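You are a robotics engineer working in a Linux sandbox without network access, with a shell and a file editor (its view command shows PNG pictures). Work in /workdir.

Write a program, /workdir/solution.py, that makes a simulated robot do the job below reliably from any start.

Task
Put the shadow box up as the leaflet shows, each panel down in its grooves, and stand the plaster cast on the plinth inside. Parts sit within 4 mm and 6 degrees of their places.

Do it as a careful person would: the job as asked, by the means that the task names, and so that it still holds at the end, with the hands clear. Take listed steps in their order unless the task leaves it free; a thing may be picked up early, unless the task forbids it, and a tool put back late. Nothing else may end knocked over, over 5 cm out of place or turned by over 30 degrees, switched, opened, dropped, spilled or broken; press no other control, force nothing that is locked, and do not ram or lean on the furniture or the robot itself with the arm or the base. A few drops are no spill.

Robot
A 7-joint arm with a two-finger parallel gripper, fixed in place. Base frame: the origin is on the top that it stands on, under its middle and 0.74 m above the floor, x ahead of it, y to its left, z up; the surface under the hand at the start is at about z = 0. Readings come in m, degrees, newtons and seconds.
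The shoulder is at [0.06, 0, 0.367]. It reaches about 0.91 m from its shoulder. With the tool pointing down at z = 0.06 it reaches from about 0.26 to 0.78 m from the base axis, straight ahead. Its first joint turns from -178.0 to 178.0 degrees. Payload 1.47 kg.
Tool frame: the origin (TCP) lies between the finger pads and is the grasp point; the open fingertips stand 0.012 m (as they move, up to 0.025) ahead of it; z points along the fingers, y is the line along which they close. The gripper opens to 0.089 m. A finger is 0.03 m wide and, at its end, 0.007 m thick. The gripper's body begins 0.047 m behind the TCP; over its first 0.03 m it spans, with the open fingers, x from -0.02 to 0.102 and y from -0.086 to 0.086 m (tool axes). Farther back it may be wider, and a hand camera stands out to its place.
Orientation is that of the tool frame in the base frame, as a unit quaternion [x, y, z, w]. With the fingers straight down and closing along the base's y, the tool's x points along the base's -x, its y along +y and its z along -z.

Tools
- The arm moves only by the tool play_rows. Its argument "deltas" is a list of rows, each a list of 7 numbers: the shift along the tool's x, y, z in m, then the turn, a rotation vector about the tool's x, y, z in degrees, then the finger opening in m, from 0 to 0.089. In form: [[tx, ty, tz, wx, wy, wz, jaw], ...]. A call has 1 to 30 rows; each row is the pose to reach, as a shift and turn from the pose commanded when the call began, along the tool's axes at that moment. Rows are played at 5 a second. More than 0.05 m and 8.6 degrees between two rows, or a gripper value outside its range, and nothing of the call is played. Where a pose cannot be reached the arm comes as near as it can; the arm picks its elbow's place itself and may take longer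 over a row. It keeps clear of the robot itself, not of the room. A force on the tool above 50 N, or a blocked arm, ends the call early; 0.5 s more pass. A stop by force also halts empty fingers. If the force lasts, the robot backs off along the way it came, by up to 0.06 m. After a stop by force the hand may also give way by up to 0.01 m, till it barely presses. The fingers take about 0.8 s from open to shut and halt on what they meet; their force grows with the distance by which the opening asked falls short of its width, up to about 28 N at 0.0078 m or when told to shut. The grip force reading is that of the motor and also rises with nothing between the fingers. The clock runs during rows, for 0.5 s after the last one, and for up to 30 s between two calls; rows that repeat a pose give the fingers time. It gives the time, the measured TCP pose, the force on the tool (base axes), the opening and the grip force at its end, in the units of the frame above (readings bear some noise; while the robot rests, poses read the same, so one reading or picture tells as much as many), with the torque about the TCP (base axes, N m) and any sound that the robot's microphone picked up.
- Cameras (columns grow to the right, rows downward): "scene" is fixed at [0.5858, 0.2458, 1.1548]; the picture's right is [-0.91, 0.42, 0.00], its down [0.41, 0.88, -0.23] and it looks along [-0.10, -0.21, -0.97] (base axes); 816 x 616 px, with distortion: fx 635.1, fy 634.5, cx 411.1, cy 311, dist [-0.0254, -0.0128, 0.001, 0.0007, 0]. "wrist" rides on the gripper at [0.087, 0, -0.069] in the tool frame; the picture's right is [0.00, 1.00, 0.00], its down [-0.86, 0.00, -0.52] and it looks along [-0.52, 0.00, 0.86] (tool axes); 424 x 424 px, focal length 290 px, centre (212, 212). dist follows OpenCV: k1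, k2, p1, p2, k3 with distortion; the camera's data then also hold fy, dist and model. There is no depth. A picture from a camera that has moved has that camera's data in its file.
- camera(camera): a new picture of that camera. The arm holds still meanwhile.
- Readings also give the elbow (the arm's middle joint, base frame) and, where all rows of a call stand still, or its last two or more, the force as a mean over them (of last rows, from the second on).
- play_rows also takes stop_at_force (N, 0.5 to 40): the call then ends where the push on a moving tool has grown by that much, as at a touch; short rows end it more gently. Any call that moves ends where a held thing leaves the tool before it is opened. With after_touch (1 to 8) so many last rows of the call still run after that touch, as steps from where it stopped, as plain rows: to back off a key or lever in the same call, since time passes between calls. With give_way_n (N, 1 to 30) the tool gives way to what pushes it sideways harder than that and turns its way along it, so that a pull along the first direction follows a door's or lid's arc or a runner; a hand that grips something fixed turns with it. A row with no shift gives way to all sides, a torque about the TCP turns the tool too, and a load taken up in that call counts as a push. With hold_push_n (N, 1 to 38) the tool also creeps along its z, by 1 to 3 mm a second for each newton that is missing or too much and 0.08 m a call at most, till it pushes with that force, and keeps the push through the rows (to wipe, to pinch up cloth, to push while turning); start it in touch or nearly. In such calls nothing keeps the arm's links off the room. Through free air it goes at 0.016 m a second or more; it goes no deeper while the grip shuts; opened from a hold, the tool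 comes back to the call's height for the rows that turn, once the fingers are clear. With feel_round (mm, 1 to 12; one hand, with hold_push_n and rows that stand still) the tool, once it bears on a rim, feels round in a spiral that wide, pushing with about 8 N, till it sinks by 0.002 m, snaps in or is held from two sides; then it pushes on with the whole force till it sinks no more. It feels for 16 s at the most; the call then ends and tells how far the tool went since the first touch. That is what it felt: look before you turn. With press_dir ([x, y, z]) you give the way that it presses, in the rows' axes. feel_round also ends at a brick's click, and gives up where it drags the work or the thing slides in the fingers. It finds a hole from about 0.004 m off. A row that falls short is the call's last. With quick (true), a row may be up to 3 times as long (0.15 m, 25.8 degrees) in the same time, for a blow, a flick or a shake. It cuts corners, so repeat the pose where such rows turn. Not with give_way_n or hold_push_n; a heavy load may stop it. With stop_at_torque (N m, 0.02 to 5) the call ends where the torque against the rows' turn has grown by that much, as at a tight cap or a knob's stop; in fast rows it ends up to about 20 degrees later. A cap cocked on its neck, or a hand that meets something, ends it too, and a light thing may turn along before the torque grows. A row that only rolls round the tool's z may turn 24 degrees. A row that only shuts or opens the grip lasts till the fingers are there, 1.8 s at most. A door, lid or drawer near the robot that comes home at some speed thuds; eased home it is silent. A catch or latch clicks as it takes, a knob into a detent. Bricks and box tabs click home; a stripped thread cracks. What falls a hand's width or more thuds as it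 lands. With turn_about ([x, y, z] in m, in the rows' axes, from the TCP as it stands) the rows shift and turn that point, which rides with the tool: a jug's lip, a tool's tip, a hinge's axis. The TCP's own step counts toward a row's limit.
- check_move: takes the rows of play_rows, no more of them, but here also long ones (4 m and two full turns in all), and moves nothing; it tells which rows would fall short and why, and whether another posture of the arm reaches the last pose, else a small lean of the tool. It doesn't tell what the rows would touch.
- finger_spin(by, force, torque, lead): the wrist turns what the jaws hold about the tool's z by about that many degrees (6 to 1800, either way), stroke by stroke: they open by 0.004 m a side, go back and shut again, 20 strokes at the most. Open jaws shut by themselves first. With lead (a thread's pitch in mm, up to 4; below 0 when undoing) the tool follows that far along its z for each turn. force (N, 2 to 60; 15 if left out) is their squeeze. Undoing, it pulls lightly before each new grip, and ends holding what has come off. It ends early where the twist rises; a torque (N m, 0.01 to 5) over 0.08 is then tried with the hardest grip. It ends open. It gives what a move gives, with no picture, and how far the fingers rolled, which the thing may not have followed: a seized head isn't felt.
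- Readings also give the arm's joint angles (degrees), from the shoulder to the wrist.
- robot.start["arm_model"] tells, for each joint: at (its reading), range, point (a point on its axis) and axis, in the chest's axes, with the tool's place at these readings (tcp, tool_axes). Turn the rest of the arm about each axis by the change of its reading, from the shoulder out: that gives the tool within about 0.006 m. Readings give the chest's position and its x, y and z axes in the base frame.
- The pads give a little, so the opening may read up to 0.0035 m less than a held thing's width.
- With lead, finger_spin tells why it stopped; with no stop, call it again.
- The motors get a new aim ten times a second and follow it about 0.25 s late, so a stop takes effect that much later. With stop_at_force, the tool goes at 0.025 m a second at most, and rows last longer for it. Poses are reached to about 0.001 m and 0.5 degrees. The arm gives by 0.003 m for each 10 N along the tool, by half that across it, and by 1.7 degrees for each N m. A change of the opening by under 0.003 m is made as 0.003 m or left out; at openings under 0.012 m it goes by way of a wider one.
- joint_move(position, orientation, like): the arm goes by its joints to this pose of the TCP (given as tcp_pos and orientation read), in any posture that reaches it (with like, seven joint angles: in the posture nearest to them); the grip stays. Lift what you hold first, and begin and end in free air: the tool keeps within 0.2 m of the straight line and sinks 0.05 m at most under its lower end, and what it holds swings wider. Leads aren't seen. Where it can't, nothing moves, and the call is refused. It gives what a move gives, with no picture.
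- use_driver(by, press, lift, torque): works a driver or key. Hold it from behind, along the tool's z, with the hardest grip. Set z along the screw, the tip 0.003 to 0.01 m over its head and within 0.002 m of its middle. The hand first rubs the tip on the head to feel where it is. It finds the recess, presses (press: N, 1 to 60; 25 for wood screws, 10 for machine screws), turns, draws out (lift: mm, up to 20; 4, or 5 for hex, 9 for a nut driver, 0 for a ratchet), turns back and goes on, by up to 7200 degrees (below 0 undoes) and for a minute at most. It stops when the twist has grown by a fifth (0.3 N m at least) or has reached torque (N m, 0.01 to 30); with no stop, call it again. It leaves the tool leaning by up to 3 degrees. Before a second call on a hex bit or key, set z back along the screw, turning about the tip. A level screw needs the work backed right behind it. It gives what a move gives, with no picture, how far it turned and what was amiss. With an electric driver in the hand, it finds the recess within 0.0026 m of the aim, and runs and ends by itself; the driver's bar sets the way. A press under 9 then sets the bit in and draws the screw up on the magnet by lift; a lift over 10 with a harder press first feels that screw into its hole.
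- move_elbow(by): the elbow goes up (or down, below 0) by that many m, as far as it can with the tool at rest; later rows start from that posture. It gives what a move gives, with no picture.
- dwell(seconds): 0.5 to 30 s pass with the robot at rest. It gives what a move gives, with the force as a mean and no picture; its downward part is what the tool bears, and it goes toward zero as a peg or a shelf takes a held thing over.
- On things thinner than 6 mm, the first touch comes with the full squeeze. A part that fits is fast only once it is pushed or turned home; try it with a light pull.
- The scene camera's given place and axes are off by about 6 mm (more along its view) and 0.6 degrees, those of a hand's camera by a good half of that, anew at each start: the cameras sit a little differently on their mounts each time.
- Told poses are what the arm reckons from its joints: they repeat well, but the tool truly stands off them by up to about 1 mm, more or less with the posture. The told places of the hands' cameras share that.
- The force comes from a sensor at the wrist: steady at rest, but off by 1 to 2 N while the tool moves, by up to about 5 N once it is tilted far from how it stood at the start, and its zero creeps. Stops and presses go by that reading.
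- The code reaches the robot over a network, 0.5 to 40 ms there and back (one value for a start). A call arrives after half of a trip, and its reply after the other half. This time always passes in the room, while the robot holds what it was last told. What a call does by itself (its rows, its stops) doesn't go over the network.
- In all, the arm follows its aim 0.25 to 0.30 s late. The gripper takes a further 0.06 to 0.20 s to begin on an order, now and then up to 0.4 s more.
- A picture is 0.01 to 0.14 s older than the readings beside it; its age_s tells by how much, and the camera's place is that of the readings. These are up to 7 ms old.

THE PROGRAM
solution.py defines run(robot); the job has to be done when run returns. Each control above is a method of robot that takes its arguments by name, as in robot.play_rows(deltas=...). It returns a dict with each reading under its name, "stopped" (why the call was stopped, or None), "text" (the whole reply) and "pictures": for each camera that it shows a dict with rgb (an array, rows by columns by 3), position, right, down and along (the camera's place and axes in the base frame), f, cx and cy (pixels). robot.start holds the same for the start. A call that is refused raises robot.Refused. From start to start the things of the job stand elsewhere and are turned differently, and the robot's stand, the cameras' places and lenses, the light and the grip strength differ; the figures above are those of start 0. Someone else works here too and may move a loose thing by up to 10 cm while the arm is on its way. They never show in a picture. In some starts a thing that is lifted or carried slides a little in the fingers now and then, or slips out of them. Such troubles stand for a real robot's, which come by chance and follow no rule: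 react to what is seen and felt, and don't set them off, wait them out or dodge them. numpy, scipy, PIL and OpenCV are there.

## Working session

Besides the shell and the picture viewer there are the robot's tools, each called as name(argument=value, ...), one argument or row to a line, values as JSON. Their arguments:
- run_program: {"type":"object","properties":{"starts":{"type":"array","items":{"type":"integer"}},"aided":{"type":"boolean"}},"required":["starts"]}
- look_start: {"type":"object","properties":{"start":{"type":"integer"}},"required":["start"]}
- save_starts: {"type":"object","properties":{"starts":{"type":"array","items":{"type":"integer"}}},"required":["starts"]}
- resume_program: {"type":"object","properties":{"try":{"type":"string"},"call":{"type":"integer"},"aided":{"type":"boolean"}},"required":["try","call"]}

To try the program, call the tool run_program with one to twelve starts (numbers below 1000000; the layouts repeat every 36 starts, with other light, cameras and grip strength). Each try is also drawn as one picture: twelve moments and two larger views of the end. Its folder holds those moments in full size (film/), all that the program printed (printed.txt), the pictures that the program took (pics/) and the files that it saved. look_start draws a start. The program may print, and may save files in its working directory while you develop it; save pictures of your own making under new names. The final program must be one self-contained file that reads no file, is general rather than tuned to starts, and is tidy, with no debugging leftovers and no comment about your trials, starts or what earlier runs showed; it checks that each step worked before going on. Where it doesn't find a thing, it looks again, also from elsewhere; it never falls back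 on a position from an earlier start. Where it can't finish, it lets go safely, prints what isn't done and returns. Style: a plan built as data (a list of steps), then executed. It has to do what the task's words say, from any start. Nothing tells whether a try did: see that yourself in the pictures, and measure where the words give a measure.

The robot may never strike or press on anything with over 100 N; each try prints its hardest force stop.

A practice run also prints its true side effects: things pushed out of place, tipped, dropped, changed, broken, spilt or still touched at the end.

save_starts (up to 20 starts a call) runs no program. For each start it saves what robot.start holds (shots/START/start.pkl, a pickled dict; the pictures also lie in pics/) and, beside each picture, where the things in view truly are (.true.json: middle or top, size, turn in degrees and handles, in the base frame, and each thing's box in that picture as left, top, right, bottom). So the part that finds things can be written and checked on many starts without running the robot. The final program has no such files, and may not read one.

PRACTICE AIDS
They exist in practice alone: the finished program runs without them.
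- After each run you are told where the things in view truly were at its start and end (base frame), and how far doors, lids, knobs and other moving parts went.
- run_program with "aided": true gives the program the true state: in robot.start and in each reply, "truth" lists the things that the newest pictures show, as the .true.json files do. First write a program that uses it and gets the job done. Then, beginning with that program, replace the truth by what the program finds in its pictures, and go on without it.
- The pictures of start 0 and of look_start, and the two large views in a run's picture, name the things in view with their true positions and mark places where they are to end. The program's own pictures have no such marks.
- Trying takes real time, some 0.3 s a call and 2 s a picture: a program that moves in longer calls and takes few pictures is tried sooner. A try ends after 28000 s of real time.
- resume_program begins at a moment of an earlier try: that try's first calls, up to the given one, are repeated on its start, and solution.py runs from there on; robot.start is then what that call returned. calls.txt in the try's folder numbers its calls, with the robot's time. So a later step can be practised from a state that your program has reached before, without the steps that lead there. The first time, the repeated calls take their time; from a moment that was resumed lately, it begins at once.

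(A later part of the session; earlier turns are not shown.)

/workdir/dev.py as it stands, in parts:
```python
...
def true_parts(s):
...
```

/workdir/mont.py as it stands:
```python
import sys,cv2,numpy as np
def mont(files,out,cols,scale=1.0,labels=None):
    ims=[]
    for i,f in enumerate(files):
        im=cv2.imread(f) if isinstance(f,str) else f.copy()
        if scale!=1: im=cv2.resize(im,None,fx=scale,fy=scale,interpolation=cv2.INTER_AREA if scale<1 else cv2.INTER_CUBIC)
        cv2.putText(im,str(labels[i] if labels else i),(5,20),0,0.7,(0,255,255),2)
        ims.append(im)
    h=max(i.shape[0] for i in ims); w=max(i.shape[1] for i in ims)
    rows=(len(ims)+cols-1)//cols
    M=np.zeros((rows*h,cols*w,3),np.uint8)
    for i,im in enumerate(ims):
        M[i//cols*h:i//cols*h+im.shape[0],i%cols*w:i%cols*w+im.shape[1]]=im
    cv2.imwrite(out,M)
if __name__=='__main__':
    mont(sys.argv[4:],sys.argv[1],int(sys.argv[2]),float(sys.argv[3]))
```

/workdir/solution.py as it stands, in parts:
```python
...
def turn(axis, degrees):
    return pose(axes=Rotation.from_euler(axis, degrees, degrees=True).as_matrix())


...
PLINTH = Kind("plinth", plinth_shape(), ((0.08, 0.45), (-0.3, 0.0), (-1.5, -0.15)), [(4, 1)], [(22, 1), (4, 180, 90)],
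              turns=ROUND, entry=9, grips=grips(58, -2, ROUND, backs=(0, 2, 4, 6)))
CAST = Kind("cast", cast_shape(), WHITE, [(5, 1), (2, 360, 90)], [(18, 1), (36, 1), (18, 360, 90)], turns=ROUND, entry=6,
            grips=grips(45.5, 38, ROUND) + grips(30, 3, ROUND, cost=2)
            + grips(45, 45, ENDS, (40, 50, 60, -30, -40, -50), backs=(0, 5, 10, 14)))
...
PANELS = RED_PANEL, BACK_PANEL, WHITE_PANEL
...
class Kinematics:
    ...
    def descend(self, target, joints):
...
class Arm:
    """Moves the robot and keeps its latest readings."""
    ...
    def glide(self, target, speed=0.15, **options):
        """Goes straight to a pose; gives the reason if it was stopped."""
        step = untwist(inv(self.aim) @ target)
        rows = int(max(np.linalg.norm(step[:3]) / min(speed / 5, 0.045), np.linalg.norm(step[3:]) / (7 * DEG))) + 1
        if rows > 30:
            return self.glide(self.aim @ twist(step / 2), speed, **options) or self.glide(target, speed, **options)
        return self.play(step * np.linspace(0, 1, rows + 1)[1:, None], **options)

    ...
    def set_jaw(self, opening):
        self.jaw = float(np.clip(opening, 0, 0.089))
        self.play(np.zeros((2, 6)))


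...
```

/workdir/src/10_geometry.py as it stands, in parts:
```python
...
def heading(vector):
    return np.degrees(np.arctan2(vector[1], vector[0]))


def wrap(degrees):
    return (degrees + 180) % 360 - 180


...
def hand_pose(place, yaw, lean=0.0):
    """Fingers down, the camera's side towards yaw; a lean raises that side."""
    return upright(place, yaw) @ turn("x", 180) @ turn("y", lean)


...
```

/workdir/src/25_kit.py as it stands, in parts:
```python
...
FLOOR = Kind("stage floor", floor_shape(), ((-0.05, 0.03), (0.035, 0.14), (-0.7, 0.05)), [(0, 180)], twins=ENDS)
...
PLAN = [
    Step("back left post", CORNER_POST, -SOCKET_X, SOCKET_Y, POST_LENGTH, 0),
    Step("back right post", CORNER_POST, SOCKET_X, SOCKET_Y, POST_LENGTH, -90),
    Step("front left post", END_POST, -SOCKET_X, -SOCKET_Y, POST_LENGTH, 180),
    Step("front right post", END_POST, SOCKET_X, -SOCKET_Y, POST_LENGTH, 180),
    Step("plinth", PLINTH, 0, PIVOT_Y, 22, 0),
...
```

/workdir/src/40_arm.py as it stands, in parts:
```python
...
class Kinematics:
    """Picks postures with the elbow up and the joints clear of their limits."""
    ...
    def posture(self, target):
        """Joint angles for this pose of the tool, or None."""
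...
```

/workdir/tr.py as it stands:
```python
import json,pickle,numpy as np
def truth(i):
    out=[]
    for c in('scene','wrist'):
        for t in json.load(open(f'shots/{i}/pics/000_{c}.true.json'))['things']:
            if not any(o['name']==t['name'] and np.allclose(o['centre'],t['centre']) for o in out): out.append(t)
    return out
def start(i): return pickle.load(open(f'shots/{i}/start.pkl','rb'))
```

View /workdir/tmp/a.png

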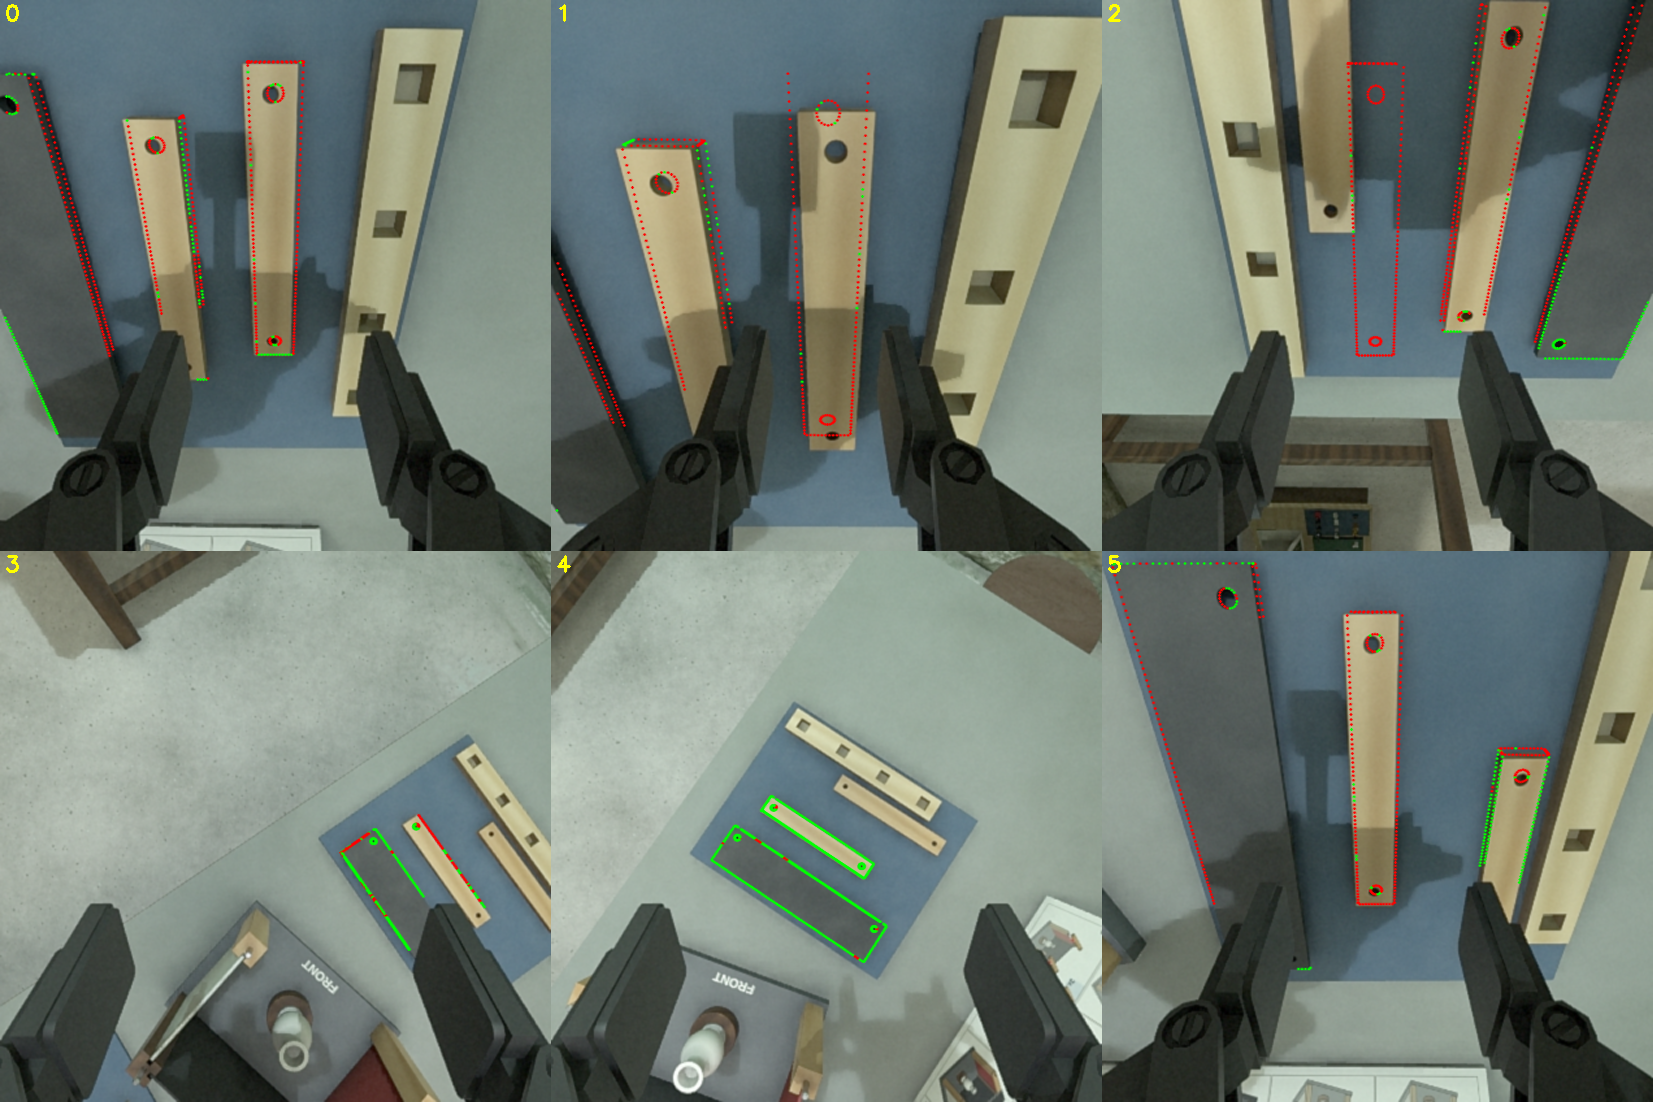

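```bash
cd /workdir; export OMP_NUM_THREADS=1; python -u -c "
from dev import *
from tr import start
st=start(0); m=st['arm_model']
print(m['range']); print(np.round(m['point'],3).tolist()); print(m['tcp'])
K=Kinematics(st)
for s in range(36):
    F=[T for k,T,t in true_parts(s) if k is FLOOR][0]
    o=[]
    for step in (PLAN[7],PLAN[8]):
        p=(F@step.place)[:3,3]; o.append(np.hypot(*p[:2]))
    print(s,'%.3f'%min(o),'%.0f'%wrap(heading(F[:3,0])-heading(F[:3,3])),end=' | ')
print()
for r in (0.19,0.21,0.23,0.25,0.27):
  for z in (0.147,0.22,0.33):
    j=K.posture(hand_pose((r,0,z),90)); print(r,z,None if j is None else np.degrees(j).round())
"; grep -n "Refused\|refus" runs/014_start60/printed.txt | head; tail -12 runs/014_start60/printed.txt | cut -c1-200
```

```text
[[-175.0, 175.0], [-116.0, 118.0], [-175.0, 175.0], [-3.0, 181.0], [-175.0, 175.0], [-95.0, 178.0], [-175.0, 175.0]]
[[0.06, 0.0, 0.0], [0.06, 0.0, 0.0], [0.018, 0.035, 0.288], [0.062, 0.01, 0.298], [0.353, -0.159, 0.196], [0.353, -0.159, 0.196], [0.419, -0.198, 0.099]]
[0.4187, -0.1979, -0.051]
0 0.356 50 | 1 0.441 99 | 2 0.398 120 | 3 0.361 127 | 4 0.355 48 | 5 0.374 -140 | 6 0.324 9 | 7 0.400 -39 | 8 0.437 106 | 9 0.309 34 | 10 0.252 4 | 11 0.389 -134 | 12 0.400 -69 | 13 0.433 73 | 14 0.375 -50 | 15 0.341 -131 | 16 0.285 22 | 17 0.332 32 | 18 0.349 146 | 19 0.271 14 | 20 0.333 -147 | 21 0.405 -69 | 22 0.273 -169 | 23 0.388 41 | 24 0.199 -177 | 25 0.337 127 | 26 0.368 128 | 27 0.399 114 | 28 0.391 -56 | 29 0.359 23 | 30 0.261 -152 | 31 0.408 97 | 32 0.401 119 | 33 0.346 -152 | 34 0.327 54 | 35 0.399 -72 | 
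0.19 0.147 None
0.19 0.22 None
0.19 0.33 [ -0. -80.  -0. 165.  -0.  95. -90.]
0.21 0.147 None
0.21 0.22 None
0.21 0.33 [ -0. -74.  -0. 164.  -0.  90. -90.]
0.23 0.147 None
0.23 0.22 [  57. -104.  -56.  174.  -57.  107.  -38.]
0.23 0.33 [ -0. -68.  -0. 162.  -0.  86. -90.]
0.25 0.147 None
0.25 0.22 [ 41. -75. -47. 174. -46.  80. -53.]
0.25 0.33 [ -0. -63.  -0. 161.  -0.  82. -90.]
0.27 0.147 [ 53. -71. -75. 174. -73.  73. -43.]
0.27 0.22 [ 32. -59. -37. 173. -35.  65. -63.]
0.27 0.33 [ -0. -57.  -0. 159.  -0.  78. -90.]
  t636 v40 pick: share 0.70 sup 162 [ 2.51 1.17 0.72 -0.82 2.26 -0.23]
  t636 v40 choose: 3.1260 [ 0. 0. 2. 180. 0. 0.] 0.0740
plinth: the plinth can't be made out
stopped: the plinth couldn't be fitted
not done: plinth
not done: plaster cast
not done: back panel
not done: red panel
not done: white panel
not done: left tie rail
not done: right tie rail
not done: roof shade
```

```bash
cd /workdir; cat > exp4.py <<'EOF'

def run(robot):
    arm=Arm(robot); K=arm.kinematics
    def jm(T,seed):
        j=K.descend(T,np.radians(seed)); print('want',None if j is None else np.degrees(j).round())
        if j is None: return
        t0=arm.state['time_s']
        try:
            arm.state=robot.joint_move(position=T[:3,3].tolist(),orientation=Rotation.from_matrix(T[:3,:3]).as_quat().tolist(),like=np.degrees(j).tolist())
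            arm.aim=T
            print('got',arm.state['joint angles'],arm.state['elbow'],arm.state['stopped'],arm.state['time_s']-t0)
        except robot.Refused as e: print('refused',e)
    def gl(T):
        s=arm.glide(T,0.1); print('glide',T[:3,3],s,arm.state['tcp_pos'],arm.state['joint angles'],arm.state['elbow'])
    az=-30
    R=turn('z',az)
    arm.set_jaw(0.0)
    jm(R@hand_pose((0.35,0,0.42),90),[az,0,0,120,0,60,-90])
    jm(R@hand_pose((0.35,0,0.36),90),[az,0,0,120,170,-60,90])
    jm(R@hand_pose((0.35,0,0.33),90),[az,0,0,120,170,-60,90])
    gl(R@hand_pose((0.2,0,0.33),90))
    gl(R@hand_pose((0.2,0,0.35),90))
    gl(R@hand_pose((0.2,0,0.24),90))
    gl(R@hand_pose((0.2,0,0.147),90))
    gl(R@hand_pose((0.2,0,0.30),90))
    gl(R@hand_pose((0.4,0,0.30),90))
    gl(R@hand_pose((0.4,0,0.30),0))
    gl(R@hand_pose((0.25,0,0.30),-90))
    gl(R@hand_pose((0.2,0,0.147),-90))
    gl(R@hand_pose((0.2,0,0.30),-90))
    jm(R@hand_pose((0.35,0,0.36),90),[az,0,0,120,0,60,-90])
    gl(R@hand_pose((0.26,0,0.33),90))
    gl(R@hand_pose((0.26,0,0.147),90))
    gl(R@hand_pose((0.26,0,0.33),90))
EOF
cat src/*.py exp4.py > solution.py; python -m py_compile solution.py; python - <<'EOF'
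from dev import *
for s in (24,10):
    print([(k.name,T[:3,3].round(3).tolist()) for k,T,t in true_parts(s) if k in (FLOOR,*PANELS,PLINTH,CAST)])
EOF
```

```text
[('stage floor', [0.279, -0.132, 0.019]), ('back panel', [0.284, 0.248, 0.157]), ('red panel', [0.289, 0.158, 0.157]), ('white panel', [0.294, 0.068, 0.157]), ('plinth', [0.427, 0.077, 0.028]), ('cast', [0.303, 0.122, 0.097])]
[('stage floor', [0.331, 0.145, 0.019]), ('back panel', [0.04, 0.405, 0.158]), ('red panel', [0.104, 0.341, 0.158]), ('white panel', [0.168, 0.278, 0.158]), ('plinth', [0.308, 0.429, 0.026]), ('cast', [0.26, 0.361, 0.098])]
```

run_program(
  starts=[24],
)

```text
start 24: the program ran to its end; ended at 45 s after 18 calls; force stops 0; side effects: none; picture: runs/015_start24/film.png
truly, at the start (base frame, m): stage floor middle [0.279, -0.132, 0.014], turned 158.0 degrees; corner post middle [0.422, -0.566, 0.099], turned 93.0 degrees; corner post middle [0.292, -0.573, 0.099], turned 93.0 degrees; end post middle [0.357, -0.569, 0.099], turned 93.0 degrees; end post middle [0.227, -0.576, 0.099], turned 93.0 degrees; back panel middle [0.284, 0.248, 0.083], turned -177.0 degrees; side panel middle [0.289, 0.158, 0.083], turned -177.0 degrees; side panel middle [0.294, 0.068, 0.083], turned -177.0 degrees; tie rail middle [0.335, -0.519, 0.011], turned 0.0 degrees; tie rail middle [0.362, -0.438, 0.011], turned -1.0 degrees; roof shade middle [0.292, -0.378, 0.017], turned -177.0 degrees; turning plinth middle [0.427, 0.077, 0.017], turned 11.0 degrees; plaster cast middle [0.303, 0.122, 0.052], turned 6.0 degrees; parts board middle [0.297, -0.468, 0.011], turned 93.0 degrees
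truly, at the end (base frame, m): stage floor middle [0.279, -0.132, 0.014], turned 158.0 degrees; corner post middle [0.422, -0.566, 0.099], turned 93.0 degrees; corner post middle [0.292, -0.573, 0.099], turned 93.0 degrees; end post middle [0.357, -0.569, 0.099], turned 93.0 degrees; end post middle [0.227, -0.576, 0.099], turned 93.0 degrees; back panel middle [0.284, 0.248, 0.083], turned -177.0 degrees; side panel middle [0.289, 0.158, 0.083], turned -177.0 degrees; side panel middle [0.294, 0.068, 0.083], turned -177.0 degrees; tie rail middle [0.335, -0.519, 0.011], turned 0.0 degrees; tie rail middle [0.362, -0.438, 0.011], turned -1.0 degrees; roof shade middle [0.292, -0.378, 0.017], turned -177.0 degrees; turning plinth middle [0.427, 0.077, 0.017], turned 11.0 degrees; plaster cast middle [0.303, 0.122, 0.052], turned 6.0 degrees; parts board middle [0.329, 0.162, 0.014], turned 93.0 degrees
want [-32. -35.  -2. 133.  -1.  82. -94.]
got [-30.2, -35.3, -4.1, 133.0, -2.3, 82.3, -93.2] [-0.0509, 0.0608, 0.636] None 5.4
want [ 37. -13. -63. 117. 168. -69.  99.]
got [34.5, -11.2, -61.7, 116.9, 169.4, -68.9, 96.9] [0.059, -0.0571, 0.6589] None 4.8999999999999995
want [ 41. -12. -68. 121. 168. -64.  99.]
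got [39.5, -10.4, -67.5, 120.6, 169.3, -63.9, 96.8] [0.065, -0.0579, 0.6589] None 0.9000000000000004
glide [ 0.17320508 -0.1         0.33      ] None [0.1731, -0.1002, 0.3301] [15.7, -44.7, -29.7, 148.7, 158.6, -73.0, 119.9] [-0.1001, -0.072, 0.6071]
glide [ 0.17320508 -0.1         0.35      ] None [0.1727, -0.1001, 0.3503] [15.6, -45.0, -28.5, 145.7, 159.7, -76.4, 119.3] [-0.101, -0.071, 0.6071]
glide [ 0.17320508 -0.1         0.24      ] None [0.1733, -0.1001, 0.2394] [16.2, -37.8, -37.1, 159.6, 153.4, -55.4, 121.1] [-0.0721, -0.0711, 0.6239]
glide [ 0.17320508 -0.1         0.147     ] None [0.173, -0.0996, 0.1464] [23.7, -18.8, -51.1, 165.3, 150.2, -30.3, 120.3] [0.0181, -0.0629, 0.6549]
glide [ 0.17320508 -0.1         0.3       ] None [0.173, -0.1003, 0.2997] [16.0, -43.7, -32.1, 152.9, 156.7, -67.8, 120.6] [-0.0959, -0.074, 0.6101]
glide [ 0.34641016 -0.2         0.3       ] None [0.3466, -0.2, 0.3004] [82.0, -21.4, -102.4, 113.6, 156.7, -63.7, 109.4] [0.0941, -0.1229, 0.636]
glide [ 0.34641016 -0.2         0.3       ] None [0.3462, -0.2004, 0.3005] [118.6, -8.5, -150.7, 112.5, 175.2, -60.3, 175.5] [0.125, -0.0649, 0.65]
glide [ 0.21650635 -0.125       0.3       ] None [0.3457, -0.2006, 0.3002] [118.4, -8.5, -150.5, 112.5, 175.2, -60.4, 175.4] [0.125, -0.0659, 0.65]
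glide [ 0.17320508 -0.1         0.147     ] None [0.3248, -0.2454, 0.1468] [120.6, -24.7, -158.7, 118.7, 166.0, -39.1, 176.5] [0.161, -0.1339, 0.613]
glide [ 0.17320508 -0.1         0.3       ] None [0.3243, -0.2461, 0.3002] [107.0, -11.5, -145.3, 109.7, 172.5, -61.2, 170.2] [0.118, -0.0871, 0.646]
want [-33. -35.  -2. 143.  -2.  72. -94.]
got [-33.3, -35.4, -1.9, 142.9, -1.2, 72.4, -94.6] [-0.0469, 0.068, 0.636] None 6.600000000000001
glide [ 0.2251666 -0.13       0.33     ] None [0.2254, -0.1296, 0.3298] [-33.8, -57.3, -3.3, 158.9, -2.8, 78.2, -95.0] [-0.1229, 0.119, 0.57]
glide [ 0.2251666 -0.13       0.147    ] None [0.2253, -0.13, 0.1475] [-34.5, -33.0, -6.1, 180.4, -6.1, 32.6, -94.5] [-0.0379, 0.0609, 0.6412]
glide [ 0.2251666 -0.13       0.33     ] None [0.225, -0.1297, 0.3299] [-34.2, -57.3, -3.1, 158.9, -2.7, 78.3, -95.4] [-0.1219, 0.1198, 0.5691]
```

```bash
cd /workdir; ls runs/015_start24/film; python mont.py tmp/a.png 3 0.6 runs/015_start24/film/0{2,4,5,8,9}_*.png runs/015_start24/film/10_*.png
```

```text
00_0s.png
01_7s.png
02_7s.png
03_13s.png
04_19s.png
05_27s.png
06_27s.png
07_32s.png
08_39s.png
09_45s.png
10_45s.png
11_45s.png
```

View /workdir/tmp/a.png

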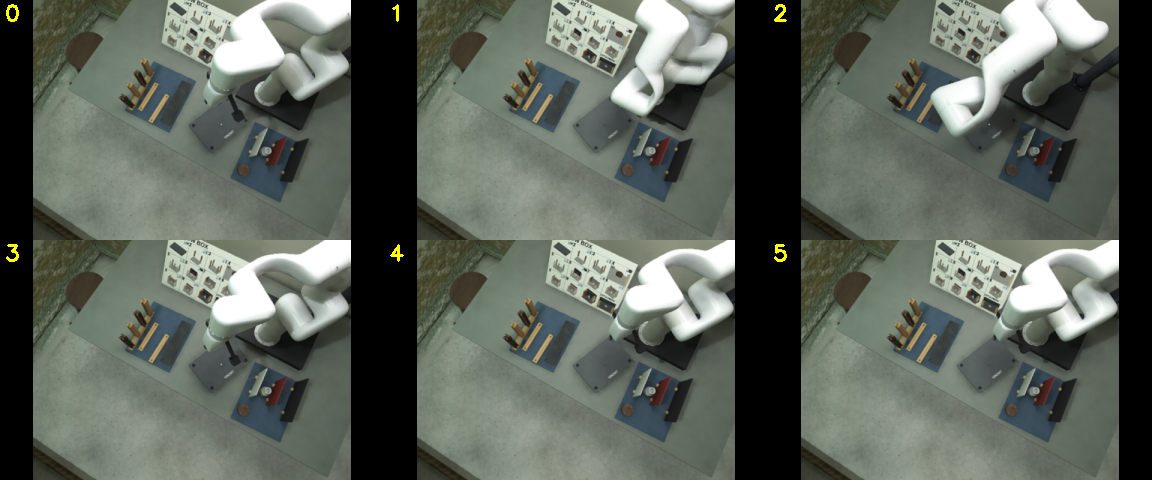

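```bash
cd /workdir; python - <<'EOF'
from dev import *
from tr import start
ims=[]
for s in (0,24,10,5):
    p=start(s)['pictures']['scene']; im=cv2.resize(np.asarray(p['rgb'])[...,::-1],None,fx=1,fy=1).copy()
    im=(255*(im/255.)**0.6).astype(np.uint8)
    R=np.c_[p['right'],p['down'],p['along']]
    def pr(P):
        q=(np.array(P)-p['position'])@R; return (int(p['f']*q[0]/q[2]+p['cx']),int(p['f']*q[1]/q[2]+p['cy']))
    for c,(x,y) in (((0,255,0),(-0.10,0.17)),):
        for z in np.arange(0.075,0.8,0.05): cv2.circle(im,pr((x,y,z)),2,c,-1)
    ims.append(im[0:400,416:816]); print(p['position'])
mont(ims,'tmp/a.png',4)
EOF
```

```text
[0.59 0.25 1.15]
[ 0.53 -0.13  1.13]
[0.86 0.23 1.44]
[ 0.64 -0.4   1.09]
```

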